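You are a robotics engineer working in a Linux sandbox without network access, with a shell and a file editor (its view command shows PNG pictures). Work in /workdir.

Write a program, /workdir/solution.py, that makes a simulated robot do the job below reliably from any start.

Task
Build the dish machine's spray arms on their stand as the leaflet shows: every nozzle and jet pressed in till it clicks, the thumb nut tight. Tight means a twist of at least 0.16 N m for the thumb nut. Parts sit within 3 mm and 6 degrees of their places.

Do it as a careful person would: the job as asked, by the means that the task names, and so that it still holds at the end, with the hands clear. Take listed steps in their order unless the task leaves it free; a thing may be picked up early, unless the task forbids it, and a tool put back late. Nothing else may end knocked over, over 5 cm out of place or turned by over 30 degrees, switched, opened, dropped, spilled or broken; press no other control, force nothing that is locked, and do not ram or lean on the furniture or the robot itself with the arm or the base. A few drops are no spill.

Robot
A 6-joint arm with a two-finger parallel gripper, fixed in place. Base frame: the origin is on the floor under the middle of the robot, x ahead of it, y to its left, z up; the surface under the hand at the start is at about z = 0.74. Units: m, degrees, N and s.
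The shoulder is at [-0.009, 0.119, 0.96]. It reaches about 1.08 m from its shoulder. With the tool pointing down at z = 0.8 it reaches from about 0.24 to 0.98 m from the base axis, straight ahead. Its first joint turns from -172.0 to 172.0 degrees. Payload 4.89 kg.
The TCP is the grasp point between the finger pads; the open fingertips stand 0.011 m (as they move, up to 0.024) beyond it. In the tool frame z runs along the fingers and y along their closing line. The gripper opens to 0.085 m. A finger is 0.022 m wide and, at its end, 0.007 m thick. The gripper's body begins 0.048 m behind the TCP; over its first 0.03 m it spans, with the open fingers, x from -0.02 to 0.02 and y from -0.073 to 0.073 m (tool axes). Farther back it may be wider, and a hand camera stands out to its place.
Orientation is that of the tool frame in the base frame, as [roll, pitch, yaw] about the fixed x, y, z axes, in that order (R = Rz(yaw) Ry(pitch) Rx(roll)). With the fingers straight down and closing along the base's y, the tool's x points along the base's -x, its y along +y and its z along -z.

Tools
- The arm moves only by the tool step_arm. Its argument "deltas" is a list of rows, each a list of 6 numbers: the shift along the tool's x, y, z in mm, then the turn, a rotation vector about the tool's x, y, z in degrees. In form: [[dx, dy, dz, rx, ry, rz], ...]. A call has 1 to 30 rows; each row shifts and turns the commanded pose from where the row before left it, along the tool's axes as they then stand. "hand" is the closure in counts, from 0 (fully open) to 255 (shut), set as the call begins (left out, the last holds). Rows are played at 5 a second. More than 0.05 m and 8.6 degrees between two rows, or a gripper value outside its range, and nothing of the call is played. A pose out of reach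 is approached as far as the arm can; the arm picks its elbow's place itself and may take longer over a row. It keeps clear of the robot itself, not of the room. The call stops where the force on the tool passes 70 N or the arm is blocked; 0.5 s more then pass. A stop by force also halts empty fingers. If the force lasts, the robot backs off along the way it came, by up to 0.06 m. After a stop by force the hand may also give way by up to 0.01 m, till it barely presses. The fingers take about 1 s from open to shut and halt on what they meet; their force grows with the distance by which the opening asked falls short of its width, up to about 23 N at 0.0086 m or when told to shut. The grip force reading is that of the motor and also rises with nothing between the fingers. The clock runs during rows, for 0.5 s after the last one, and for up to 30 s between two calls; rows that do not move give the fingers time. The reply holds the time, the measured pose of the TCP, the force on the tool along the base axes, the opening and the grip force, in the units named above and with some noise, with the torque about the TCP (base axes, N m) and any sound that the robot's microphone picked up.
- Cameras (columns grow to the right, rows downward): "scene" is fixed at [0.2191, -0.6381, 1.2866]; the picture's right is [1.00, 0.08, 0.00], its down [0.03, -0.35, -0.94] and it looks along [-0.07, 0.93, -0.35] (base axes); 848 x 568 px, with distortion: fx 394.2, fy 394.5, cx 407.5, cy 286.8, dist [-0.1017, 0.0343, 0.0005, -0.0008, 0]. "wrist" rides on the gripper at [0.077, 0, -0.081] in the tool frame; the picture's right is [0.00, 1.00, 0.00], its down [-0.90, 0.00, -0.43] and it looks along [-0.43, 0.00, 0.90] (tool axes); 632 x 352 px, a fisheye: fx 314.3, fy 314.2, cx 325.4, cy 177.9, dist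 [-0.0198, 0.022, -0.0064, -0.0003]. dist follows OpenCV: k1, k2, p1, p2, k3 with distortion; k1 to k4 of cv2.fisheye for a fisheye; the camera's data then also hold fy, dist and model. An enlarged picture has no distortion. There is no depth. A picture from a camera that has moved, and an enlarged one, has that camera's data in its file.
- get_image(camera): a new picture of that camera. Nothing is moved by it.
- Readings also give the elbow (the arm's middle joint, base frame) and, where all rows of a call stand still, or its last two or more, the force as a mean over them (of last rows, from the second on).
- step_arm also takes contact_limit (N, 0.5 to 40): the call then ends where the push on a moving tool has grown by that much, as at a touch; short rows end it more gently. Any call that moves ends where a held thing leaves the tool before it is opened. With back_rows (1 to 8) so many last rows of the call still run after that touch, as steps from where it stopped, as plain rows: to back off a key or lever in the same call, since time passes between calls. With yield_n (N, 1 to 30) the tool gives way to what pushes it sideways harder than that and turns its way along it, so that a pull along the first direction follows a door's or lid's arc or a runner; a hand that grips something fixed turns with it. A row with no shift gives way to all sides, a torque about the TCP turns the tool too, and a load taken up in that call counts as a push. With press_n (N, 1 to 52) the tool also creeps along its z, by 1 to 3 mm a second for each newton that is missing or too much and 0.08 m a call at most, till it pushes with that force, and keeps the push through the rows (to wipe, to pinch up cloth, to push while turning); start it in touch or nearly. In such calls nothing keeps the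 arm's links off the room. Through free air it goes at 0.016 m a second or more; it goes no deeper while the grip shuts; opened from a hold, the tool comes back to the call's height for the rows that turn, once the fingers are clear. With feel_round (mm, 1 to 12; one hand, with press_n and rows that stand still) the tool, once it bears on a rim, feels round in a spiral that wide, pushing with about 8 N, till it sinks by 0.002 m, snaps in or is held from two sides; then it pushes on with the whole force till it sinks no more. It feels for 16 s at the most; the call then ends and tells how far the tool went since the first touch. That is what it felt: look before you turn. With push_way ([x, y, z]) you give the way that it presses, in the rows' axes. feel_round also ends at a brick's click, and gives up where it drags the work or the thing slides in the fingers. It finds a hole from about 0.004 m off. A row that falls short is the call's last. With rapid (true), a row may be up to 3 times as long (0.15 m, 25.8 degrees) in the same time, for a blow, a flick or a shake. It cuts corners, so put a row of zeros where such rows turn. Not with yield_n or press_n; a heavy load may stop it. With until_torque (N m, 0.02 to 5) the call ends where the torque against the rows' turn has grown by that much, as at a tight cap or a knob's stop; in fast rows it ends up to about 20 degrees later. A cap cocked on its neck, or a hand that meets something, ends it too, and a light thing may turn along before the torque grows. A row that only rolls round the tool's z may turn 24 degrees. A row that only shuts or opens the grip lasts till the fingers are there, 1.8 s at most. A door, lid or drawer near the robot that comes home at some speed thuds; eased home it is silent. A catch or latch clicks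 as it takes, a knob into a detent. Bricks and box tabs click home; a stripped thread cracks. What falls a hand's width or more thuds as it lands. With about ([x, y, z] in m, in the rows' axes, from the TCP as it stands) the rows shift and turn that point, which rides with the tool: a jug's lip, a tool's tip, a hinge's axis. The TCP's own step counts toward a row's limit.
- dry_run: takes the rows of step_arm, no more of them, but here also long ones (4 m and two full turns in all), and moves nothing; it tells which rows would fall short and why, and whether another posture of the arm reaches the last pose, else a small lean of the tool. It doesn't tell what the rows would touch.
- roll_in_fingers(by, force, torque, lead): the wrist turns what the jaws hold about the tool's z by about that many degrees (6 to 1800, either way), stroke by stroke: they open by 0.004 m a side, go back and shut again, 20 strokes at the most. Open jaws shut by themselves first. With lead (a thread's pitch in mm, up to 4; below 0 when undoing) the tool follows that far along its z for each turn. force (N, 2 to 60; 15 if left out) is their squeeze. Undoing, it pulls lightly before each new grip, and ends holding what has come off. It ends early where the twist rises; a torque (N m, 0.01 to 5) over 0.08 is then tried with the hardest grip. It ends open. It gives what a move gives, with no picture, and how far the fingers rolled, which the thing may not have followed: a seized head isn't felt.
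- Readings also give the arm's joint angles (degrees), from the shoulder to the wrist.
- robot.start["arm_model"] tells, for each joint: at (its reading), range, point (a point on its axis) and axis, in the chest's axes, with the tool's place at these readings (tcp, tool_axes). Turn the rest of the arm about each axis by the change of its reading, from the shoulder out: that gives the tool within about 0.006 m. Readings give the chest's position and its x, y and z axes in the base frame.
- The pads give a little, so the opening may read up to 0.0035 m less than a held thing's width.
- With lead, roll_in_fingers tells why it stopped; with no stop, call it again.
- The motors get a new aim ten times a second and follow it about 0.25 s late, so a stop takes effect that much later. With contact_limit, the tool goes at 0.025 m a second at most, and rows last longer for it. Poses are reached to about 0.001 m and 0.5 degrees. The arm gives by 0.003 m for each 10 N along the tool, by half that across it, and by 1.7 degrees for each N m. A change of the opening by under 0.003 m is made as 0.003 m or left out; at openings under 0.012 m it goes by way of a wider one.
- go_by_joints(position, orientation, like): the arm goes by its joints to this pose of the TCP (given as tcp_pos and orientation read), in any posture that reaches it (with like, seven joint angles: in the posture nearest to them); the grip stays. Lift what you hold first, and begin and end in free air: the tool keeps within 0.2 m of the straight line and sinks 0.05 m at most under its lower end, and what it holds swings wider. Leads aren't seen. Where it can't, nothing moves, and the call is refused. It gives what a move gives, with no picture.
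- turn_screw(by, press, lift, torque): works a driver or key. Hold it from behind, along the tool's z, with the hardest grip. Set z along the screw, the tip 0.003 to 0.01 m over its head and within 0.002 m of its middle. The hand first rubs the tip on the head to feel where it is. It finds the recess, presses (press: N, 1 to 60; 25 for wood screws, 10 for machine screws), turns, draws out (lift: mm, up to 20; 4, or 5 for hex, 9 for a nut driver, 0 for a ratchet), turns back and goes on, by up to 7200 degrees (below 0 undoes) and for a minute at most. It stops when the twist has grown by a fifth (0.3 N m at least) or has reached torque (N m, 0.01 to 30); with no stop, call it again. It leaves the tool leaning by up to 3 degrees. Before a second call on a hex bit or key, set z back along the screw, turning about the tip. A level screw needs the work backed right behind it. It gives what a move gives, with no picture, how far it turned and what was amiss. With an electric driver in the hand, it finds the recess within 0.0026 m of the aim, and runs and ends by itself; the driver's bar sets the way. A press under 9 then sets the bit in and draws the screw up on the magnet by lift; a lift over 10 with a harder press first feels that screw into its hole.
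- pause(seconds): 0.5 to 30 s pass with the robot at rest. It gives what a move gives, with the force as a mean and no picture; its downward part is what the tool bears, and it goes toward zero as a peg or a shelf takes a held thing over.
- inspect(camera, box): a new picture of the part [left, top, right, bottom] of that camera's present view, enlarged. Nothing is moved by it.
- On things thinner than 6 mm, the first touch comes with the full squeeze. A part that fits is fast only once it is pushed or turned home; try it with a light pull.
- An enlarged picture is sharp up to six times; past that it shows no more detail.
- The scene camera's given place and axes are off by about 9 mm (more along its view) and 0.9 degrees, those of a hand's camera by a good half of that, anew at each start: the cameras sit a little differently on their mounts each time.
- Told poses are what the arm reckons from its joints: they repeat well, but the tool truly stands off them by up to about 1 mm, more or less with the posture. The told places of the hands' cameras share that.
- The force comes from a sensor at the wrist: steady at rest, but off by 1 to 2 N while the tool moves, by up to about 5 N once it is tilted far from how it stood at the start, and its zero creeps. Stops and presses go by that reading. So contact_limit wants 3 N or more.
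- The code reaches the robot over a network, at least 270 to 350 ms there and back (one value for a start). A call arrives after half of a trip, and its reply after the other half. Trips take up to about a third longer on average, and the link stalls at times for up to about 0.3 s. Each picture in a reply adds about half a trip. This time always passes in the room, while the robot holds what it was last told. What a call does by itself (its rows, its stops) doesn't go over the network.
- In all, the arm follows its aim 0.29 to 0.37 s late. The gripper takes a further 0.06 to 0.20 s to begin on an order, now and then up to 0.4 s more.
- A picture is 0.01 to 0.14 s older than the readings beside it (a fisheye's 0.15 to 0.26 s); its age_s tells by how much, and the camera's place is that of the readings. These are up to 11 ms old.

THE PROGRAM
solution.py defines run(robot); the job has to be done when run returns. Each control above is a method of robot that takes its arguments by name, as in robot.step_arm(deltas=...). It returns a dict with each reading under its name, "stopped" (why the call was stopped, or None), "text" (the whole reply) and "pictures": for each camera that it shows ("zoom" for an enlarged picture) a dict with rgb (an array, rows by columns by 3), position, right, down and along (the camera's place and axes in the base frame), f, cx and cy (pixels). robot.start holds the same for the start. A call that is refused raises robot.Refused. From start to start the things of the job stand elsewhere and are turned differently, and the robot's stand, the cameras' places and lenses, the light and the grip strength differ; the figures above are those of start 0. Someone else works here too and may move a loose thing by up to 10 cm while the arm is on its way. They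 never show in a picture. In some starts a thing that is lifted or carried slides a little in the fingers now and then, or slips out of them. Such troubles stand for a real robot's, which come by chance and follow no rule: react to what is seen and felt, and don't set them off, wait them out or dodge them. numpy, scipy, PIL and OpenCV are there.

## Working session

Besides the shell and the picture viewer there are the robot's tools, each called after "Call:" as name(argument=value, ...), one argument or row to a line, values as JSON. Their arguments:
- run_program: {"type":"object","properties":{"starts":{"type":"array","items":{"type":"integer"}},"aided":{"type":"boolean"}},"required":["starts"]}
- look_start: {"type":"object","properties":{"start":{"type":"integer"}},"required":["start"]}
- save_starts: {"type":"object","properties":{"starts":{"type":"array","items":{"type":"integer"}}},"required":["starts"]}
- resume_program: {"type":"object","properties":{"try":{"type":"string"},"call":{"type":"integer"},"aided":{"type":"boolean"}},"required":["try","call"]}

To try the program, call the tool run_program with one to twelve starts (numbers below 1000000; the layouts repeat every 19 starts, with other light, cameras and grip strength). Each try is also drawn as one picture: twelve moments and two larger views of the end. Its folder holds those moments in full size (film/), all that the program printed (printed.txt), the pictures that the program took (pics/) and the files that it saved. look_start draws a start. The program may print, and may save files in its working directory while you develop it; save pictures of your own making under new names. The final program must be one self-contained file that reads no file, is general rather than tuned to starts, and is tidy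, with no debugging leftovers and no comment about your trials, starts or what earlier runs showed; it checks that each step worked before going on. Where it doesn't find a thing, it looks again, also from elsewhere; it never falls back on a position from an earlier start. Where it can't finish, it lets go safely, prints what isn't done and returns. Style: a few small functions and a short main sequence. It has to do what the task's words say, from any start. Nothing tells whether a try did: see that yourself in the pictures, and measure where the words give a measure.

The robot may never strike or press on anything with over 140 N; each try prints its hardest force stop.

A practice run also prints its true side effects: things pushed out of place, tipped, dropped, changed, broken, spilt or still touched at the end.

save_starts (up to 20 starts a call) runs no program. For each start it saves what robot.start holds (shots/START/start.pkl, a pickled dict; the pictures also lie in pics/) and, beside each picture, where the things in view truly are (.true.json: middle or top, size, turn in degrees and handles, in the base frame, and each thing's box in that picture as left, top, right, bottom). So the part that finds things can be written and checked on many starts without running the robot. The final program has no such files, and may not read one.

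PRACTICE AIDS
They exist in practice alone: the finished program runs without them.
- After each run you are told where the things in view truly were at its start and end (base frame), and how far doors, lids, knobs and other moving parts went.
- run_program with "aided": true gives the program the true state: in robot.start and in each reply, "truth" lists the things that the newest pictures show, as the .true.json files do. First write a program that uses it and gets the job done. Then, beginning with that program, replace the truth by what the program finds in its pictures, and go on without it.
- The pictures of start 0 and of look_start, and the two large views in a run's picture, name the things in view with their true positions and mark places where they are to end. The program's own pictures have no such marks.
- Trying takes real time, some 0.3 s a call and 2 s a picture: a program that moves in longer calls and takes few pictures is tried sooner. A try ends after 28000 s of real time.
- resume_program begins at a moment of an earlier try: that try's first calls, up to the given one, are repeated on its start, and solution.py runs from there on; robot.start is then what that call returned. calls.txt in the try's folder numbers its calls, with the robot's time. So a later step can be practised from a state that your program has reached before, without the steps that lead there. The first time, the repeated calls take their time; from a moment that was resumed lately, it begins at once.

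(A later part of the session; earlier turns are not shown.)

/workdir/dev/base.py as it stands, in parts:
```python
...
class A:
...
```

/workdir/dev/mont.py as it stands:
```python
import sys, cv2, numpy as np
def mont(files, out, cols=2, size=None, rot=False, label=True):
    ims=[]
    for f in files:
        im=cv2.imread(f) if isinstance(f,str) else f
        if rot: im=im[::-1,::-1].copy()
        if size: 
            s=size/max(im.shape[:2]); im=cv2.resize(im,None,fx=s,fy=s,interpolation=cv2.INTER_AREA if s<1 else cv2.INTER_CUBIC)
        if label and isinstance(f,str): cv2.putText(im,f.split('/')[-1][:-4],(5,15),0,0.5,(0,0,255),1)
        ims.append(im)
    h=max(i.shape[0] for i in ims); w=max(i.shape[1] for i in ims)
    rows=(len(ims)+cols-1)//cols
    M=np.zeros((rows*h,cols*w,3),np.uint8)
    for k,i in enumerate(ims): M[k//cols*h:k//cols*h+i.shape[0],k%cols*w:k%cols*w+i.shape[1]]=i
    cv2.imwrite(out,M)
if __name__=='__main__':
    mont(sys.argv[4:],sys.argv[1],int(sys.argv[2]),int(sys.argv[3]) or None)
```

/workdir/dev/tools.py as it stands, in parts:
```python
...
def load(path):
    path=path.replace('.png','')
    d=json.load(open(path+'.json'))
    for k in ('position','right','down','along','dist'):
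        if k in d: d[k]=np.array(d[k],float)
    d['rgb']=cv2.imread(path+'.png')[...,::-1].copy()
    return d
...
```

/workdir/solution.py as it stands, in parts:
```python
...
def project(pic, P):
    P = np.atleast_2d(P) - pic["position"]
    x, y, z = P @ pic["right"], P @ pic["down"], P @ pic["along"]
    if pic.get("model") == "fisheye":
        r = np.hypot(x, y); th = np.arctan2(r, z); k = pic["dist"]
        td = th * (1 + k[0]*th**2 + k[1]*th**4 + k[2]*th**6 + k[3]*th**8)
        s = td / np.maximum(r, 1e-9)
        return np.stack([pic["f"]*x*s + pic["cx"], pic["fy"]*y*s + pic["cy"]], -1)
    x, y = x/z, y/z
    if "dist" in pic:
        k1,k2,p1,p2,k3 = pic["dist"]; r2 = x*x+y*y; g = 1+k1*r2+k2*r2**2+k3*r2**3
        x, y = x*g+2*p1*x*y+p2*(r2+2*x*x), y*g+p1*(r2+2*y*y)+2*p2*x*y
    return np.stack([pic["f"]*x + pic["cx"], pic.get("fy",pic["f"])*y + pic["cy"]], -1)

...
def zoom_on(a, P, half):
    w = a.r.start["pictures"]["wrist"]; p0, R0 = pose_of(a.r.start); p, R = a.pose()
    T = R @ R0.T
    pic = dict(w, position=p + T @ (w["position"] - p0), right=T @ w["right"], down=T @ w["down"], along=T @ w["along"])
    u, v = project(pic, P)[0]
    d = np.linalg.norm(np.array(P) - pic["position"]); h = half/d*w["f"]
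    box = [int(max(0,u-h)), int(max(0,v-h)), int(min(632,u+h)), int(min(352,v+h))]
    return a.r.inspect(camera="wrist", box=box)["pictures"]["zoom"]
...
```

View /workdir/v/a.png

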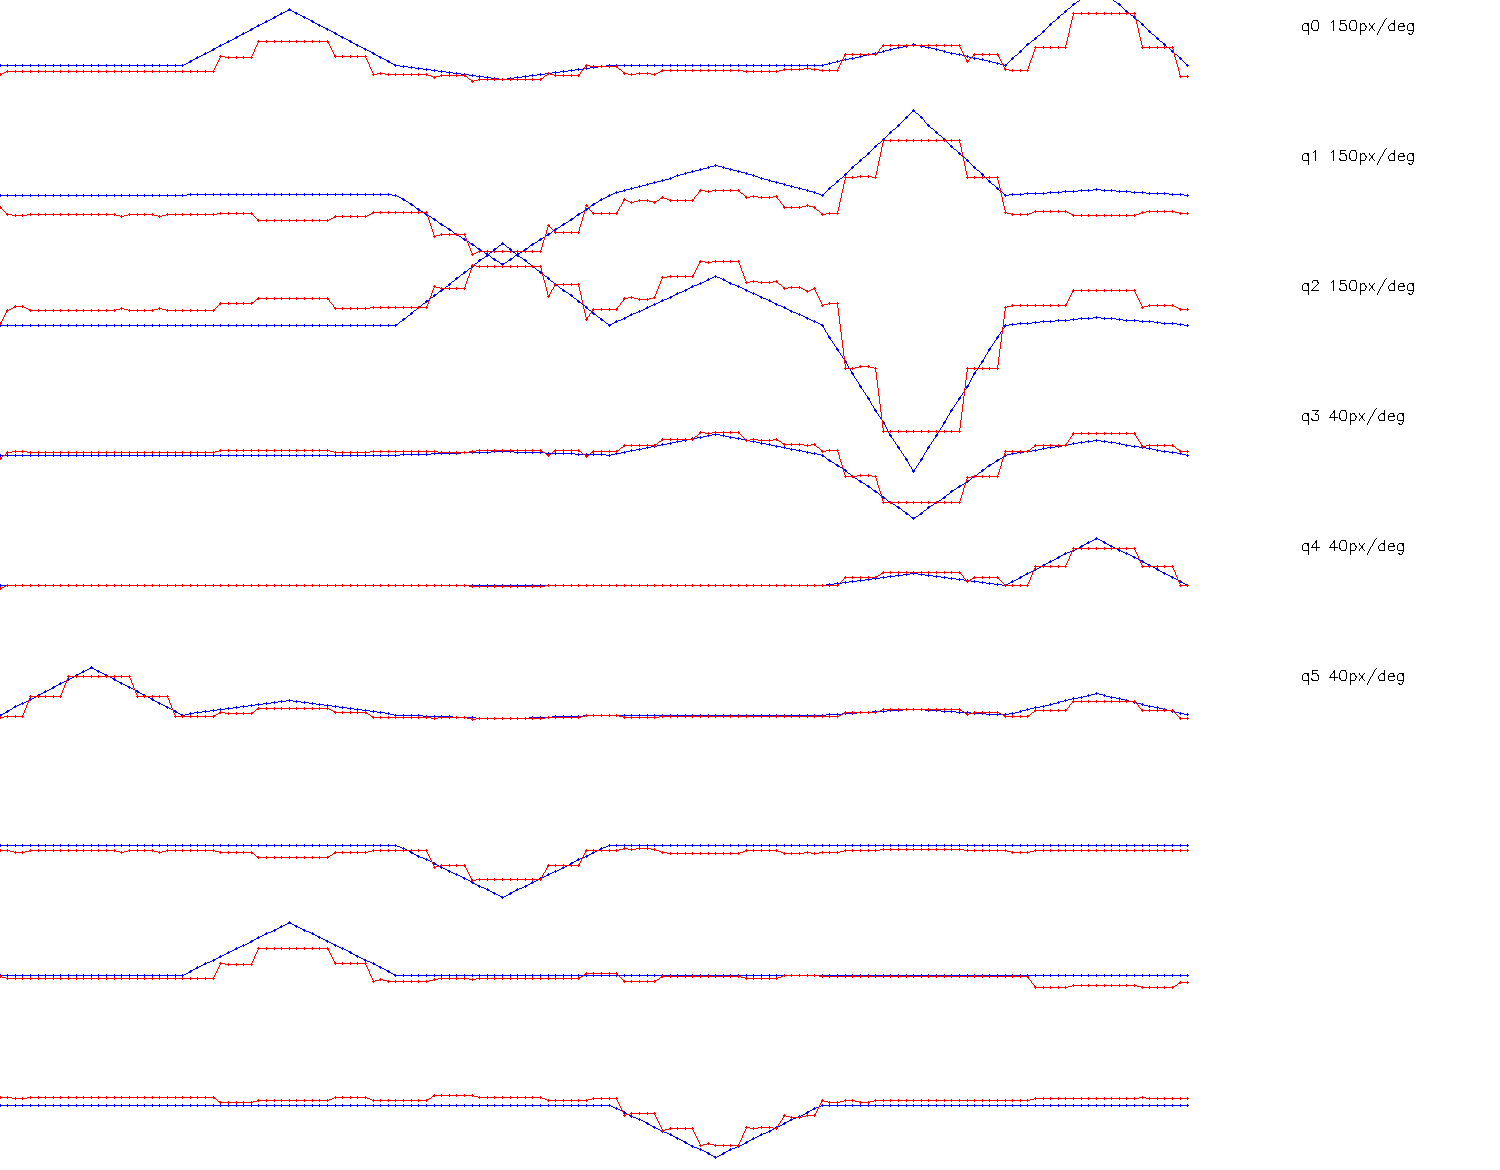

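```bash
cd /workdir; df -h . | tail -1
mkdir -p dev/src; cat > dev/src/00_head.py <<'EOF'
"""Builds the dish machine's spray arms on their stand.

The hand camera maps the bench and is calibrated on the stand. Each part is measured by fitting
its known shape to the edges in a picture, gripped from a direction that is clear, measured again
in the hand, seated and checked. Lengths are in mm, angles in degrees and poses are 4 x 4 matrices.
"""
from dataclasses import dataclass, field
from functools import lru_cache
from itertools import product

import cv2
import numpy as np
from scipy.spatial.transform import Rotation

X, Y, Z = np.eye(3)
BENCH_LEVEL = 740.0


class Trouble(Exception):
    """A step did not work out."""


# ---------------------------------------------------------------- geometry

def unit(v):
    return v / np.maximum(np.linalg.norm(v, axis=-1, keepdims=True), 1e-9)


def dot(a, b):
    return np.sum(a * b, axis=-1)


def turn(axis, degrees):
    """The rotation about an axis; either may be an array of many."""
    return Rotation.from_rotvec(np.asarray(degrees, float)[..., None] * axis, degrees=True).as_matrix()


def angle_between(a, b):
    return np.degrees(np.arccos(np.clip(dot(unit(a), unit(b)), -1, 1)))


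def swing(a, b):
    """The shortest rotation that takes direction a to direction b."""
    axis = np.cross(a, b)
    if np.linalg.norm(axis) < 1e-6:
        axis = np.cross(a, X if abs(a[0]) < 0.9 else Y)
    return turn(unit(axis), angle_between(a, b))


def pose(place=(0, 0, 0), rotation=np.eye(3)):
    place, rotation = np.asarray(place, float), np.asarray(rotation, float)
    T = np.zeros(np.broadcast_shapes(place.shape[:-1], rotation.shape[:-2]) + (4, 4))
    T[..., :3, :3], T[..., :3, 3], T[..., 3, 3] = rotation, place, 1
    return T


def flat_pose(place, heading):
    return pose(place, turn(Z, heading))


def heading_of(v):
    return np.degrees(np.arctan2(v[..., 1], v[..., 0]))


def shifted(T, by):
    return pose(T[..., :3, 3] + by, T[..., :3, :3])


def apply(T, points):
    """The points (one, or rows of them) carried by a pose, or by each of many poses."""
    points = np.asarray(points)
    place = T[..., :3, 3] if points.ndim == 1 else T[..., None, :3, 3]
    return points @ np.swapaxes(T[..., :3, :3], -1, -2) + place


def inverse(T):
    return np.linalg.inv(T)


def grid(*values):
    """One column for each list of values, with a row for every combination."""
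    return [column.ravel() for column in np.meshgrid(*values, indexing="ij")]


def disc(radius):
    size = 2 * int(round(radius)) + 1
    return cv2.getStructuringElement(cv2.MORPH_ELLIPSE, (size, size))


def fill(image, corners, value):
    """Paints the convex hull of the corners."""
    corners = np.round(np.clip(corners, -2e4, 2e4) * 16).astype(np.int32)
    cv2.fillConvexPoly(image, cv2.convexHull(corners), value, cv2.LINE_8, 4)


EOF
cat > dev/src/10_shapes.py <<'EOF'
# ---------------------------------------------------------------- the kit and the gripper

def box(xs, ys, zs):
    return np.array(list(product(xs, ys, zs)), float)


def ring(radius, z, x=0.0, y=0.0, count=40):
    angles = np.linspace(0, 2 * np.pi, count, endpoint=False)
    return np.stack([x + radius * np.cos(angles), y + radius * np.sin(angles), np.full(count, z)], 1)


def turned(*profile, x=0.0, y=0.0):
    """A convex body of revolution through the given (radius, height) pairs."""
    return np.vstack([ring(radius, z, x, y) for radius, z in profile])


def rounded(half_x, half_y, radius, z):
    corner = ring(radius, z, count=24) @ turn(Z, 7.5).T
    return corner + np.sign(corner) * [half_x - radius, half_y - radius, 0]


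@dataclass(eq=False)
class Kind:
    """What all things of one sort share. The origin is under the middle and z is up."""
    name: str
    solids: list                                # convex pieces, each given by its corners
    marks: list = field(default_factory=list)   # closed lines that show as edges
    tint: str = None                            # the picture layer in which the outline shows
    width: float = 0.0                          # across the faces to grip
    band: tuple = (0.0, 0.0)                    # the heights between which those faces run
    faces: int = 0                              # how many ways it can be gripped; 0 if round
    count: int = 1
    seat: float = 0.0                           # the height of its origin on the finished stand
    holes: tuple = ()                           # where an arm takes its plugs

    @property
    def height(self):
        return max(solid[:, 2].max() for solid in self.solids)

    @property
    def middle(self):
        return Z * np.mean(self.band)


def plug_kind(name, tint, count, seat, stem, head, tip):
    """A nozzle or jet from the (radius, top) of its stem, its head and its tip."""
    solids = [turned((stem[0] - 1.2, 0), (stem[0], 1.2), stem), turned((head[0], stem[1]), head, tip)]
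    return Kind(name, solids, [], tint, 2 * head[0], (stem[1], head[1]), 0, count, seat)


def ring_kind(name, tint, radius, height, seat):
    body = turned((radius - 0.6, 0), (radius, 0.6), (radius, height - 0.6), (radius - 0.6, height))
    return Kind(name, [body], [ring(8.4, height)], tint, 2 * radius, (0, height), seat=seat)


def arm_kind(name, size, holes, hole_radius, seat):
    length, width, height = size
    top, holes = rounded(length / 2, width / 2, 5, height), holes + tuple(-x for x in holes)
    marks = [top, ring(8.6, height)] + [ring(hole_radius, height, x) for x in holes]
    return Kind(name, [np.vstack([top, top * [1, 1, 0]])], marks, None, width, (0, height), 2, 1, seat, holes)


def nut_kind():
    top = ring(1, 18, count=64)
    top[:, :2] *= 16.55 - 0.45 * np.cos(np.radians(8 * heading_of(top)))[:, None]
    return Kind("thumb nut", [np.vstack([top, top * [1, 1, 0]])], [top, ring(5.4, 18)], None, 32.2, (0, 18), 8,
                seat=111)


def stand_kind():
    solids = [box((-172, 172), (-22, 22), (0, 6)), box((-16, 16), (-130, 130), (0, 6)),
              turned((40, 0), (40, 7), (39, 8)), turned((18, 8), (18, 20))]
    for s in (1, -1):
        solids += [box((s * 152, s * 166), (-19, 19), (6, 30)), box((-13, 13), (s * 110, s * 124), (6, 86))]
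        for t in (1, -1):
            solids += [box((s * 152, s * 166), (t * 19, t * 25), (6, 42)),
                       box((t * 13, t * 19), (s * 110, s * 124), (6, 99))]
    screws = [ring(4, 6.3, x, y) for x, y in ((110, 0), (-110, 0), (0, 75.5), (0, -75.5))]
    return Kind("stand", solids, [ring(18, 20)] + screws, "dark")


def board_kind():
    top = rounded(142, 81, 12, 8)
    sockets = [(x, y, 10.2) for x in (67, 117) for y in (-49, 0, 49)]
    sockets += [(17, y, 8.7) for y in (-49, 0, 49)] + [(-37, -50, 8.7)]
    pegs = [(-38, -2, 6.5), (-42, 45, 6.5), (-106, -37, 4.5), (-107, 42, 6.5)]
    solids = [np.vstack([top, top * [1, 1, 0]])]
    solids += [turned((r, 8), (r, 17), x=x, y=y) for x, y, r in sockets]
    solids += [turned((r, 8), (r, 12), x=x, y=y) for x, y, r in pegs]
    return Kind("nozzle board", solids, [ring(r - 3.5, 17, x, y) for x, y, r in sockets], "white")


def leaflet_kind():
    """The origin is in the middle of its foot, and it leans back along x."""
    strips = [box((x, x + 10), (-210, 210), (0,)) for x in range(0, 150, 10)]
    return Kind("leaflet", [np.vstack([s, s + np.outer(s[:, 0] * 1.73 + 3, Z)]) for s in strips])


STAND, BOARD, LEAFLET, NUT = stand_kind(), board_kind(), leaflet_kind(), nut_kind()
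SPINDLE = Kind("spindle", [turned((8, 20), (8, 107)), turned((5, 107), (5, 126))])
BEARING = ring_kind("thrust bearing", "orange", 17, 10, seat=20)
WASH_ARM = arm_kind("wash arm", (340, 36, 22), (50, 96, 142), 6.4, seat=30)
NOZZLE = plug_kind("wash nozzle", "blue", 6, 42, stem=(5.9, 10), head=(10, 22), tip=(5.2, 27))
SLEEVE = ring_kind("spacer sleeve", "dark", 13, 34, seat=52)
RINSE_ARM = arm_kind("rinse arm", (256, 24, 16), (55, 97), 4.9, seat=86)
JET = plug_kind("rinse jet", "red", 4, 93, stem=(4.3, 9), head=(8, 20), tip=(4.2, 25))
WASHER = ring_kind("top washer", "green", 15, 9, seat=102)
ORDER = (BEARING, WASH_ARM, NOZZLE, SLEEVE, RINSE_ARM, JET, WASHER, NUT)
ARMS = (WASH_ARM, RINSE_ARM)
PLUGS = {NOZZLE: WASH_ARM, JET: RINSE_ARM}


@dataclass(eq=False)
class Thing:
    kind: Kind
    pose: np.ndarray
    seated: bool = False

    @property
    def axis(self):
        return self.pose[:3, 2]

    @property
    def middle(self):
        return apply(self.pose, self.kind.middle)

    @property
    def solids(self):
        return [apply(self.pose, solid) for solid in self.kind.solids]


FULL_OPENING = 85.0
PAD_HALF = 11.0


def fingertip(opening):
    """How far the fingertips stand beyond the TCP; the linkage swings them out as it shuts."""
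    return np.sqrt(57.5 ** 2 - (opening / 2 - 5.5) ** 2) - 33


def finger_boxes(opening, shut):
    """The space that the fingers sweep from one opening to a smaller one."""
    inner, outer, tip = shut / 2, opening / 2, fingertip(shut)
    return [b for s in (1, -1) for b in (
        box((-PAD_HALF, PAD_HALF), (s * inner, s * (outer + 7)), (tip - 38, tip)),
        box((-8, 8), (s * (outer + 7), s * (outer + 13)), (tip - 38, tip - 8)))]


def body_boxes(opening):
    half, tip = opening / 2, fingertip(opening)
    knuckles = [box((-19.5, 19.5), (s * half, s * (half + 33)), (-48, tip - 40)) for s in (1, -1)]
    return knuckles + [box((-20, 20), (-73, 73), (-100, -48)), box((-36, 36), (-36, 36), (-190, -100)),
                       box((40, 98), (-13, 13), (-115, -84)), box((-57, -35), (-21, 21), (-118, -78))]


def skin(solids, spacing):
    """Points over the faces of the solids' bounding boxes."""
    points = []
    for solid in solids:
        low, high = solid.min(0), solid.max(0)
        cloud = np.stack(grid(*[np.linspace(a, b, int(np.ceil((b - a) / spacing)) + 1)
                                for a, b in zip(low, high)]), 1)
        points.append(cloud[((cloud == low) | (cloud == high)).any(1)])
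    return np.vstack(points).astype(np.float32)


EOF
cat > dev/src/20_vision.py <<'EOF'
# ---------------------------------------------------------------- pictures and shape fitting

class Camera:
    """The hand camera: where it is said to sit on the tool, and the error of that."""

    def __init__(self, start, tool):
        self.lens = start["pictures"]["wrist"]
        self.on_tool = inverse(tool) @ self.told_pose(self.lens)
        self.error = np.eye(4)

    @staticmethod
    def told_pose(picture):
        axes = np.stack([picture["right"], picture["down"], picture["along"]], 1)
        return pose(np.array(picture["position"]) * 1000, Rotation.from_matrix(axes).as_matrix())

    def box_around(self, tool, target, half_width):
        """The part of the fisheye picture that shows the target and that much on each side."""
        ray = apply(inverse(tool @ self.on_tool), target)
        rows, columns = self.lens["rgb"].shape[:2]
        u, v = unit(ray[:2]) * np.radians(angle_between(ray, Z)) * self.lens["f"] + [self.lens["cx"], self.lens["cy"]]
        half = min(np.arctan2(half_width, np.linalg.norm(ray)) * self.lens["f"], columns / 2 - 1)
        u, v = np.clip(u, half, columns - half), np.clip(v, 12, rows - 12)
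        return [int(u - half), int(v - 12), int(u + half), int(v + 12)]


class View:
    """An enlarged, and so undistorted, picture from the hand camera."""

    def __init__(self, picture, camera, opening):
        self.camera, self.told, self.opening = camera, camera.told_pose(picture), opening
        self.rgb, self.f = picture["rgb"], picture["f"]
        self.centre = np.array([picture["cx"], picture["cy"]])
        self.tool = self.told @ inverse(camera.on_tool)
        self.size = np.array(self.rgb.shape[1::-1])

    @property
    def pose(self):
        return self.told @ self.camera.error

    def project(self, points):
        local = apply(inverse(self.pose), points)
        return self.centre + self.f * local[..., :2] / np.maximum(local[..., 2:], 5)

    def on_level(self, pixels, z):
        """Where the rays through these pixels meet the height z."""
        flat = (np.asarray(pixels, float) - self.centre) / self.f
        rays = np.concatenate([flat, np.ones_like(flat[..., :1])], -1) @ self.pose[:3, :3].T
        return self.pose[:3, 3] + rays * (z - self.pose[2, 3]) / np.minimum(rays[..., 2:], -1e-3)

    def scale(self, point):
        """Pixels for each mm at that point."""
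        return self.f / max(apply(inverse(self.pose), point)[2], 5)

    def mask(self, solids, grow=0.0):
        image = np.zeros(self.rgb.shape[:2], np.uint8)
        for solid in solids:
            fill(image, self.project(solid), 1)
        return (cv2.dilate(image, disc(grow)) if grow >= 1 else image) > 0

    def hand_mask(self):
        """Where the gripper hides the bench."""
        half, tip = self.opening / 2, fingertip(self.opening)
        links = [np.vstack([box((-20, 20), (s * half, s * (half + 35)), (tip - 36,)),
                            box((-20, 20), (s * 6, s * 73), (-55,))]) for s in (1, -1)]
        solids = finger_boxes(self.opening, self.opening) + links + [box((-20, 20), (-73, 73), (-55, -46))]
        return self.mask([apply(self.tool, solid) for solid in solids], min(self.f * 0.02, 25))

    def shows(self, pixels, hidden=None, border=2):
        inside = ((pixels > border) & (pixels < self.size - 1 - border)).all(-1)
        if hidden is None:
            return inside
        u, v = np.moveaxis(np.clip(pixels, 0, self.size - 1).astype(int), -1, 0)
        return inside & ~hidden[v, u]

    def layer(self, tint):
        return tint_layer(self, tint)


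@lru_cache(maxsize=16)
def tint_layer(view, tint):
    """The picture as a layer that is high on things of one tint; "log" keeps all three colours."""
    rgb = cv2.GaussianBlur(view.rgb.astype(np.float32), (0, 0), 0.9)
    red, green, blue = cv2.split(rgb)
    if tint == "log":
        return np.log(rgb + 12)
    return {"blue": lambda: (blue - red) / 100, "red": lambda: (red - green) / 80,
            "green": lambda: (green - red) / 70, "orange": lambda: (1.6 * red - green - blue) / 100,
            "dark": lambda: -np.sqrt(red + green) / 5, "white": lambda: blue / 100}[tint]()


def trace(view, T, corners, spacing):
    """Points along a closed line of a thing's corners, with their pixels and the normals there."""
    loop = np.vstack([corners, corners[:1]])
    pixels = view.project(apply(T, loop))
    steps = np.diff(pixels, axis=0)
    run = np.r_[0, np.cumsum(np.linalg.norm(steps, axis=1) + 1e-6)]
    at = np.linspace(0, run[-1], max(int(run[-1] / spacing), 12), endpoint=False)
    points = np.stack([np.interp(at, run, column) for column in loop.T], 1)
    normals = unit(steps[np.searchsorted(run, at, "right") - 1] @ [[0, -1], [1, 0]])
    return points, view.project(apply(T, points)), normals


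def outline(view, kind, T, spacing):
    """Points on the silhouette of a thing, with their pixels and outward normals."""
    hulls, parts = [], []
    for solid in kind.solids:
        pixels = view.project(apply(T, solid))
        order = cv2.convexHull(pixels.astype(np.float32), returnPoints=False)[:, 0]
        normals = unit((np.roll(pixels[order], -1, 0) - pixels[order]) @ [[0, -1], [1, 0]])
        hulls.append((normals, dot(normals, pixels[order])))
        parts.append(trace(view, T, solid[order], spacing))
    points, pixels, normals = (np.vstack(column) for column in zip(*parts))
    outside = np.all([((pixels + 0.4 * normals) @ n.T - c).max(1) > 0 for n, c in hulls], 0)
    return points[outside], pixels[outside], normals[outside]


def edge_offsets(layer, pixels, normals, span):
    """How far along each normal the nearest strong edge lies, and how strong it is."""
    step = max(1.0, span / 10)
    ticks = np.arange(-np.ceil(span / step) - 2, np.ceil(span / step) + 3) * step
    line = pixels[:, None] + ticks[:, None] * normals[:, None]
    sides = [line + side * (normals @ [[0, 1], [-1, 0]])[:, None] for side in (-2, 0, 2)]
    values = np.mean([cv2.remap(layer, side.astype(np.float32), None, cv2.INTER_LINEAR,
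                                borderMode=cv2.BORDER_REPLICATE) for side in sides], 0)
    fall = values[:, :-2] - values[:, 2:]
    strength = np.linalg.norm(fall, axis=2) if fall.ndim == 3 else fall
    before, here, after = strength[:, :-2], strength[:, 1:-1], strength[:, 2:]
    peaks = here * (here >= before) * (here >= after) * np.exp(-0.7 * (ticks[2:-2] / span) ** 2)
    best = np.arange(len(pixels)), peaks.argmax(1)
    bend = np.maximum(2 * here[best] - before[best] - after[best], 1e-6)
    return ticks[2:-2][best[1]] + step * np.clip((after[best] - before[best]) / bend / 2, -1, 1), peaks[best]


def match_edges(view, kind, T, reach, hidden):
    """Pairs points of the shape with edges within reach: points, edge pixels, normals and weights."""
    scale = view.scale(T[:3, 3])
    span, spacing = max(reach * scale, 2.5), max(scale * 0.8, 4.0)
    lines = [(outline(view, kind, T, spacing), kind.tint)] if kind.tint else []
    if kind.marks and dot(T[:3, 2], unit(view.pose[:3, 3] - T[:3, 3])) > 0.3:
        traced = [trace(view, T, mark, spacing / 2) for mark in kind.marks]
        lines.append(([np.vstack(column) for column in zip(*traced)], "log"))
    found = [np.zeros((0, 8))]
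    for (points, pixels, normals), tint in lines:
        seen = view.shows(pixels, hidden)
        if seen.any():
            offsets, strength = edge_offsets(view.layer(tint), pixels[seen], normals[seen], span)
            edges = pixels[seen] + offsets[:, None] * normals[seen]
            found.append(np.c_[points[seen], edges, normals[seen], np.clip(strength / 0.1 - 0.3, 0, 1)])
    found = np.vstack(found)
    return found[:, :3], found[:, 3:5], found[:, 5:7], found[:, 7]


def misfit(view, T, centre, match):
    """The points' distances from their edges in pixels, and how moving the thing or camera changes them."""
    points, edges, normals, _ = match
    world, axes = apply(T, points), view.pose[:3, :3]
    local = apply(inverse(view.pose), world)
    slope = np.c_[normals, -dot(normals, local[:, :2]) / local[:, 2]] * view.f / local[:, 2:]
    pull = slope @ axes.T
    jacobian = np.c_[pull, np.cross(world - centre, pull), -slope, -np.cross(local, slope)]
    return dot(view.project(world) - edges, normals), jacobian


def fit(views, kind, T, doubt, reaches, hidden=None, calibrate=False):
    """Fits a shape to pictures, from the pose T on. Returns the pose and the share of its edges found.

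    doubt is how far T may be off: sideways, in height, in tilt and in heading.
    """
    hidden = hidden or [None] * len(views)
    side, height, tilt, heading = doubt
    mount = [6, 6, 6, 0.015, 0.015, 0.015] if calibrate else [1e-6] * 6
    prior = np.diag(np.r_[side, side, height, np.radians([tilt, tilt, heading]), mount] ** -2.0)
    moved, camera = np.zeros(12), views[0].camera
    for reach in reaches:
        matches = [match_edges(view, kind, T, reach, mask) for view, mask in zip(views, hidden)]
        for narrowing in (0.5, 0.25, 0.15):
            centre, normal, gradient = apply(T, kind.middle), prior.copy(), prior @ moved
            for view, match in zip(views, matches):
                error, jacobian = misfit(view, T, centre, match)
                width = max(reach * view.scale(centre) * narrowing, 0.6)
                weight = match[3] / (width ** 2 + error ** 2) * min(1.0, 60 / max(len(error), 1))
                normal += jacobian.T * weight @ jacobian
                gradient += jacobian.T @ (weight * error)
            step = -np.linalg.solve(normal, gradient)
            moved += step
            T = pose(centre + step[:3], Rotation.from_rotvec(step[3:6]).as_matrix()) @ shifted(T, -centre)
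            if calibrate:
                camera.error = camera.error @ pose(step[6:9], Rotation.from_rotvec(step[9:]).as_matrix())
    hits = [match[3] * (np.abs(misfit(view, T, centre, match)[0]) < max(0.4 * view.scale(centre), 1.2))
            for view, match in zip(views, matches)]
    hits = np.concatenate(hits)
    return T, (hits.mean() if len(hits) > 15 else 0.0)


EOF
cat > dev/src/40_arm.py <<'EOF'
# ---------------------------------------------------------------- the arm

class Kinematics:
    """Joint angles for tool poses, in the elbow-up posture that the arm starts in."""

    def __init__(self, start):
        model = start["arm_model"]
        points, axes, tcp = np.array(model["point"]) * 1000, np.array(model["axis"]), np.array(model["tcp"]) * 1000
        self.base = points[0] + np.array(start["chest position"]) * 1000
        self.offset = (points[5] - points[0]) @ axes[1]
        self.upper = np.linalg.norm(np.cross(points[3] - points[1], axes[1]))
        self.fore = np.linalg.norm(np.cross(points[4] - points[3], axes[1]))
        self.wrist, self.hand = (points[5] - tcp) @ axes[5], (tcp - points[5]) @ axes[6]
        self.ranges = np.delete(np.array(model["range"], float), 2, 0)
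        self.ranges[2, 0] = 14

    def solve(self, T):
        """The joint angles (NaN out of reach) and points along the wrist and the forearm."""
        z = T[..., :3, 2]
        head = T[..., :3, 3] - self.hand * z - self.base
        with np.errstate(invalid="ignore"):
            yaw = np.radians(heading_of(head)) - np.arcsin(self.offset / np.linalg.norm(head[..., :2], axis=-1))
            ahead = np.stack([np.cos(yaw), np.sin(yaw), 0 * yaw], -1)
            left = np.cross(Z, ahead)
            link = unit(np.cross(z, left))
            knuckle = head - self.wrist * link
            out, up = dot(knuckle, ahead), knuckle[..., 2]
            elbow = np.arccos((out ** 2 + up ** 2 - self.upper ** 2 - self.fore ** 2) / (2 * self.upper * self.fore))
        shoulder = np.arctan2(out, up) - np.arctan2(self.fore * np.sin(elbow), self.upper + self.fore * np.cos(elbow))
        pitch = shoulder + elbow + np.arctan2(link[..., 2], dot(link, ahead))
        roll = np.arctan2(dot(np.cross(T[..., :3, 0], link), z), -dot(link, T[..., :3, 0]))
        joints = np.degrees(np.stack([yaw, shoulder, elbow, pitch, np.arccos(dot(z, left)), roll], -1))
        bend = self.upper * (np.sin(shoulder)[..., None] * ahead + np.cos(shoulder)[..., None] * Z)
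        inner = knuckle - self.offset * left
        links = [head + 60 * z, head, knuckle, knuckle - 65 * left, inner, 0.75 * inner + 0.25 * bend,
                 0.5 * (inner + bend)]
        return joints, np.stack(links, -2) + self.base

    def slack(self, joints):
        """The degrees left to the nearest end of a joint's range; negative out of reach."""
        room = np.minimum(joints - self.ranges[:, 0], self.ranges[:, 1] - joints).min(-1)
        return np.nan_to_num(room, nan=-1.0)

    @staticmethod
    def rotation(joints):
        yaw, shoulder, elbow, pitch, side, roll = np.moveaxis(joints, -1, 0)
        return (turn(Z, yaw) @ turn(Y, shoulder + elbow - pitch) @ turn(X, 90 - side)
                @ np.diag([-1.0, 1, -1]) @ turn(Z, roll))


class Arm:
    """Moves the tool to poses and keeps the newest readings."""

    def __init__(self, robot):
        self.robot, self.reading, self.heard = robot, robot.start, ""
        self.kinematics = Kinematics(robot.start)
        self.camera = Camera(robot.start, self.pose)

    @property
    def pose(self):
        rotation = Rotation.from_euler("xyz", self.reading["orientation"], degrees=True).as_matrix()
        return pose(np.array(self.reading["tcp_pos"]) * 1000, rotation)

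    @property
    def joints(self):
        return np.delete(self.reading["joint angles"], 2)

    @property
    def opening(self):
        return float(np.clip(self.reading["gripper_width"] * 1000, 0, FULL_OPENING))

    def call(self, control, **arguments):
        """Runs one control of the robot; returns why it stopped early, if it did."""
        self.reading = getattr(self.robot, control)(**arguments)
        self.heard += self.reading["text"]
        return self.reading["stopped"]

    def follow(self, poses, opening=None, **options):
        """Plays one row for each pose."""
        poses = np.array([self.pose, *poses])
        steps = inverse(poses[:-1]) @ poses[1:]
        rows = np.c_[steps[:, :3, 3], Rotation.from_matrix(steps[:, :3, :3]).as_rotvec(degrees=True)].tolist()
        if opening is not None:
            options["hand"] = int(round(255 * (1 - opening / FULL_OPENING)))
        for first in range(0, len(rows), 30):
            stopped = self.call("step_arm", deltas=rows[first:first + 30], **options)
            if stopped:
                return stopped
        return None

    def line(self, start, goal, stride=40.0):
        """Poses from start to goal: the TCP goes straight and the joints turn the tool evenly."""
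        first, last = self.kinematics.solve(np.array([start, goal]))[0]
        if np.isnan([first, last]).any():
            raise Trouble("a pose is out of reach")
        way = goal[:3, 3] - start[:3, 3]
        rotations = self.kinematics.rotation(np.linspace(first, last, 13))
        fastest = Rotation.from_matrix(np.swapaxes(rotations[:-1], 1, 2) @ rotations[1:]).magnitude().max()
        count = int(max(np.linalg.norm(way) / stride, np.degrees(fastest) * 12 / 8)) + 1
        share = np.arange(1, count + 1)[:, None] / count
        return list(pose(start[:3, 3] + share * way, self.kinematics.rotation(first + share * (last - first))))

    def land(self, poses, **options):
        """Follows the poses and ends with a short row, as only that is tracked to a fraction of a mm."""
        goal = poses[-1]
        back = (poses[-2] if len(poses) > 1 else self.pose)[:3, 3] - goal[:3, 3]
        near = shifted(goal, 3 * (unit(back) if np.linalg.norm(back) > 6 else Z))
        return self.follow([*poses[:-1], near, goal, goal], **options)

    def move(self, goal, **options):
        return self.land(self.line(self.pose, goal), **options)

    def feel(self, way, limit, stride=4.0):
        """Goes slowly along a vector; True if it met something that pushed back by limit newtons."""
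        count = int(np.linalg.norm(way) / stride) + 1
        return bool(self.follow([shifted(self.pose, way * (i + 1) / count) for i in range(count)],
                                contact_limit=limit))

    def set_opening(self, opening):
        rows = 2 + int(abs(opening - self.opening) / 17)
        self.follow([self.pose] * rows, opening)

    def picture(self, target, half_width):
        frame = self.camera.box_around(self.pose, target, half_width)
        return View(self.robot.inspect(camera="wrist", box=frame)["pictures"]["zoom"], self.camera, self.opening)


EOF
cat > dev/build.sh <<'EOF'
#!/bin/bash
# build.sh [tail.py ...] : solution.py = src + tails ; dev/lib.py = src
cd /workdir; cat dev/src/*.py > dev/lib.py; cat dev/lib.py "$@" > solution.py; python3 -m py_compile solution.py
EOF
chmod +x dev/build.sh; dev/build.sh; python3 - <<'EOF'
import sys,pickle; sys.path.insert(0,'dev')
from lib import *
np.set_printoptions(precision=2,suppress=True,linewidth=200)
class R: start=pickle.load(open('shots/7/start.pkl','rb'))
a=Arm(R); m,ch,log=pickle.load(open('runs/008_start7/log.pkl','rb'))
for l in log[-3:]:
    a.reading=l[3]; q,L=a.kinematics.solve(a.pose); print(q,a.joints,np.abs(a.kinematics.rotation(q)-a.pose[:3,:3]).max())
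print(L, l[3]['elbow'], fingertip(np.array([0,20,35,85.])))
EOF
```

```text
/dev/vda        252G  1.6G   80G   2% /
[-17.58   0.84 107.99 107.    90.82 -21.37] [-17.5   0.9 108.  107.   90.9 -21.3] 2.220446049250313e-16
[-16.38   9.05 101.58  96.25  88.15   7.96] [-16.4   9.  101.6  96.3  88.1   8. ] 2.220446049250313e-16
[-21.23  11.07  98.17 107.36  92.08 -49.99] [-21.2  11.   98.2 107.4  92.1 -49.9] 2.220446049250313e-16
[[ 620.04  -75.99 1184.59]
 [ 622.66  -74.67 1244.52]
 [ 529.55  -38.5  1247.79]
 [ 506.01  -99.09 1247.79]
 [ 481.   -163.45 1247.79]
 [ 394.77 -129.95 1280.08]
 [ 308.54  -96.45 1312.37]] [0.1381, -0.0232, 1.3768] [24.24 24.32 23.23 11.01]
```

```bash
cd /workdir; python3 - <<'EOF'
import sys,pickle,json; sys.path.insert(0,'dev')
from tools import *
np.set_printoptions(precision=2,suppress=True,linewidth=200)
for s in range(19):
    d=pickle.load(open(f'shots/{s}/start.pkl','rb')); p=d['pictures']['wrist']; I=cv2.GaussianBlur(p['rgb'].astype(np.float32),(0,0),0.8)+4
    a=np.log(I[...,0]/I[...,1]); b=np.log(I[...,1]/I[...,2]); V=I[...,1]
    m=(b>0.25)&(b<0.8)&(a>0)&(a<0.35)&(V>60)
    out=f"{s} wood a{np.percentile(a[m],[2,50,98])} b{np.percentile(b[m],[2,50,98])} V{np.median(V[m]):.0f}"
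    for t in json.load(open(f'shots/{s}/pics/000_wrist.true.json'))['things']:
        if t['name']=='thrust bearing' and 'box' in t:
            l,tp,r,bt=np.clip(t['box'],0,999); A,B=a[tp:bt,l:r].ravel(),b[tp:bt,l:r].ravel()
            if len(A)>50: k=np.argsort(-(A+B))[:len(A)//4]; out+=f" orange {np.median(A[k]):.2f} {np.median(B[k]):.2f}"
    g=(np.abs(b)<0.2)&(V>np.median(V[m])*1.15); 
    if g.sum()>100: out+=f" white {np.median(a[g]):.2f} {np.median(b[g]):.2f} V{np.median(V[g]):.0f}"
    print(out)
EOF
```

```text
0 wood a[0.1  0.13 0.18] b[0.25 0.31 0.37] V145 orange 0.41 0.83 white 0.04 0.07 V179
1 wood a[0.09 0.11 0.15] b[0.25 0.28 0.34] V152 orange 0.38 0.82 white 0.03 0.04 V190
2 wood a[0.12 0.17 0.23] b[0.26 0.36 0.42] V140 orange 0.45 0.79 white 0.06 0.10 V175
3 wood a[0.1  0.12 0.17] b[0.26 0.32 0.37] V148 white 0.02 0.05 V196
4 wood a[0.1  0.12 0.17] b[0.25 0.3  0.36] V179 orange 0.52 0.68 white 0.04 0.06 V223
5 wood a[0.12 0.14 0.19] b[0.25 0.3  0.35] V159 white 0.05 0.06 V195
6 wood a[0.09 0.12 0.17] b[0.25 0.3  0.38] V166 orange 0.38 0.77 white 0.02 0.05 V207
7 wood a[0.12 0.17 0.24] b[0.25 0.34 0.38] V142 white 0.05 0.08 V183
8 wood a[0.06 0.11 0.16] b[0.26 0.35 0.39] V163 orange 0.35 0.87 white -0.00 0.08 V207
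9 wood a[0.1  0.13 0.18] b[0.25 0.31 0.37] V156 orange 0.47 0.88 white 0.04 0.07 V191
10 wood a[0.1  0.12 0.16] b[0.25 0.3  0.36] V170 orange 0.45 0.81 white 0.02 0.04 V217
11 wood a[0.07 0.1  0.15] b[0.25 0.31 0.35] V156 orange 0.35 0.80 white -0.00 0.05 V193
12 wood a[0.07 0.09 0.15] b[0.25 0.3  0.35] V165 orange 0.39 0.73 white 0.00 0.04 V203
13 wood a[0.08 0.12 0.2 ] b[0.26 0.35 0.43] V168 orange 0.45 0.95 white 0.03 0.09 V203
14 wood a[0.07 0.08 0.13] b[0.25 0.29 0.33] V157 orange 0.48 0.87 white -0.00 0.05 V194
15 wood a[0.11 0.14 0.2 ] b[0.26 0.31 0.38] V118 orange 0.48 0.93 white 0.04 0.06 V143
16 wood a[0.08 0.1  0.15] b[0.25 0.28 0.34] V156 orange 0.35 0.63 white 0.02 0.05 V190
17 wood a[0.08 0.1  0.15] b[0.25 0.3  0.35] V170 orange 0.29 0.80 white 0.00 0.04 V213
18 wood a[0.07 0.09 0.13] b[0.25 0.27 0.31] V154 orange 0.37 0.78 white -0.00 0.02 V193
```

```bash
cd /workdir && ls -la . dev dev/src runs && cat dev/build.sh
```

```text
.:
total 68
drwxr-xr-x  9 agent agent  4096 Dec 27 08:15 .
drwxr-xr-x 22 root  root   4096 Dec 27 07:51 ..
drwxr-xr-x  2 agent agent  4096 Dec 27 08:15 __pycache__
drwxr-xr-x  3 agent agent  4096 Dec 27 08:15 dev
drwxr-xr-x  2 agent agent  4096 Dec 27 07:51 pics
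drwxr-xr-x  9 agent agent  4096 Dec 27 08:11 runs
drwxr-xr-x 21 agent agent  4096 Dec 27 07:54 shots
-rw-r--r--  1 agent agent 26464 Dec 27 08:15 solution.py
drwxr-xr-x  3 agent agent  4096 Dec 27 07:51 start0
drwxr-xr-x  2 agent agent  4096 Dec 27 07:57 v

dev:
total 7088
drwxr-xr-x 3 agent agent    4096 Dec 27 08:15 .
drwxr-xr-x 9 agent agent    4096 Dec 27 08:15 ..
-rw-r--r-- 1 agent agent    2880 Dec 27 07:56 base.py
-rwxr-xr-x 1 agent agent     197 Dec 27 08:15 build.sh
-rw-r--r-- 1 agent agent     855 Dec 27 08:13 ik0.py
-rw-r--r-- 1 agent agent   26464 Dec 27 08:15 lib.py
-rw-r--r-- 1 agent agent     853 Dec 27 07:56 mont.py
-rw-r--r-- 1 agent agent    1378 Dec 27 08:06 ov1.py
-rw-r--r-- 1 agent agent 7191968 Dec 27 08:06 p6.pkl
drwxr-xr-x 2 agent agent    4096 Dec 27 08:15 src
-rw-r--r-- 1 agent agent    1332 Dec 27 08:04 tools.py

dev/src:
total 40
drwxr-xr-x 2 agent agent  4096 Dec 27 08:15 .
drwxr-xr-x 3 agent agent  4096 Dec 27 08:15 ..
-rw-r--r-- 1 agent agent  2801 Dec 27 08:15 00_head.py
-rw-r--r-- 1 agent agent  7121 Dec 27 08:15 10_shapes.py
-rw-r--r-- 1 agent agent 10079 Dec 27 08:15 20_vision.py
-rw-r--r-- 1 agent agent  6463 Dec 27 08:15 40_arm.py

runs:
total 36
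drwxr-xr-x 9 agent agent 4096 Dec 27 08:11 .
drwxr-xr-x 9 agent agent 4096 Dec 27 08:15 ..
drwxr-xr-x 3 agent agent 4096 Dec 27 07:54 002_start1
drwxr-xr-x 4 agent agent 4096 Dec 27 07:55 003_start6
drwxr-xr-x 4 agent agent 4096 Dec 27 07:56 004_start6
drwxr-xr-x 4 agent agent 4096 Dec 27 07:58 005_start7
drwxr-xr-x 4 agent agent 4096 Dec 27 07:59 006_start7
drwxr-xr-x 4 agent agent 4096 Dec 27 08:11 007_start7
drwxr-xr-x 4 agent agent 4096 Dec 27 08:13 008_start7
#!/bin/bash
# build.sh [tail.py ...] : solution.py = src + tails ; dev/lib.py = src
cd /workdir; cat dev/src/*.py > dev/lib.py; cat dev/lib.py "$@" > solution.py; python3 -m py_compile solution.py
```

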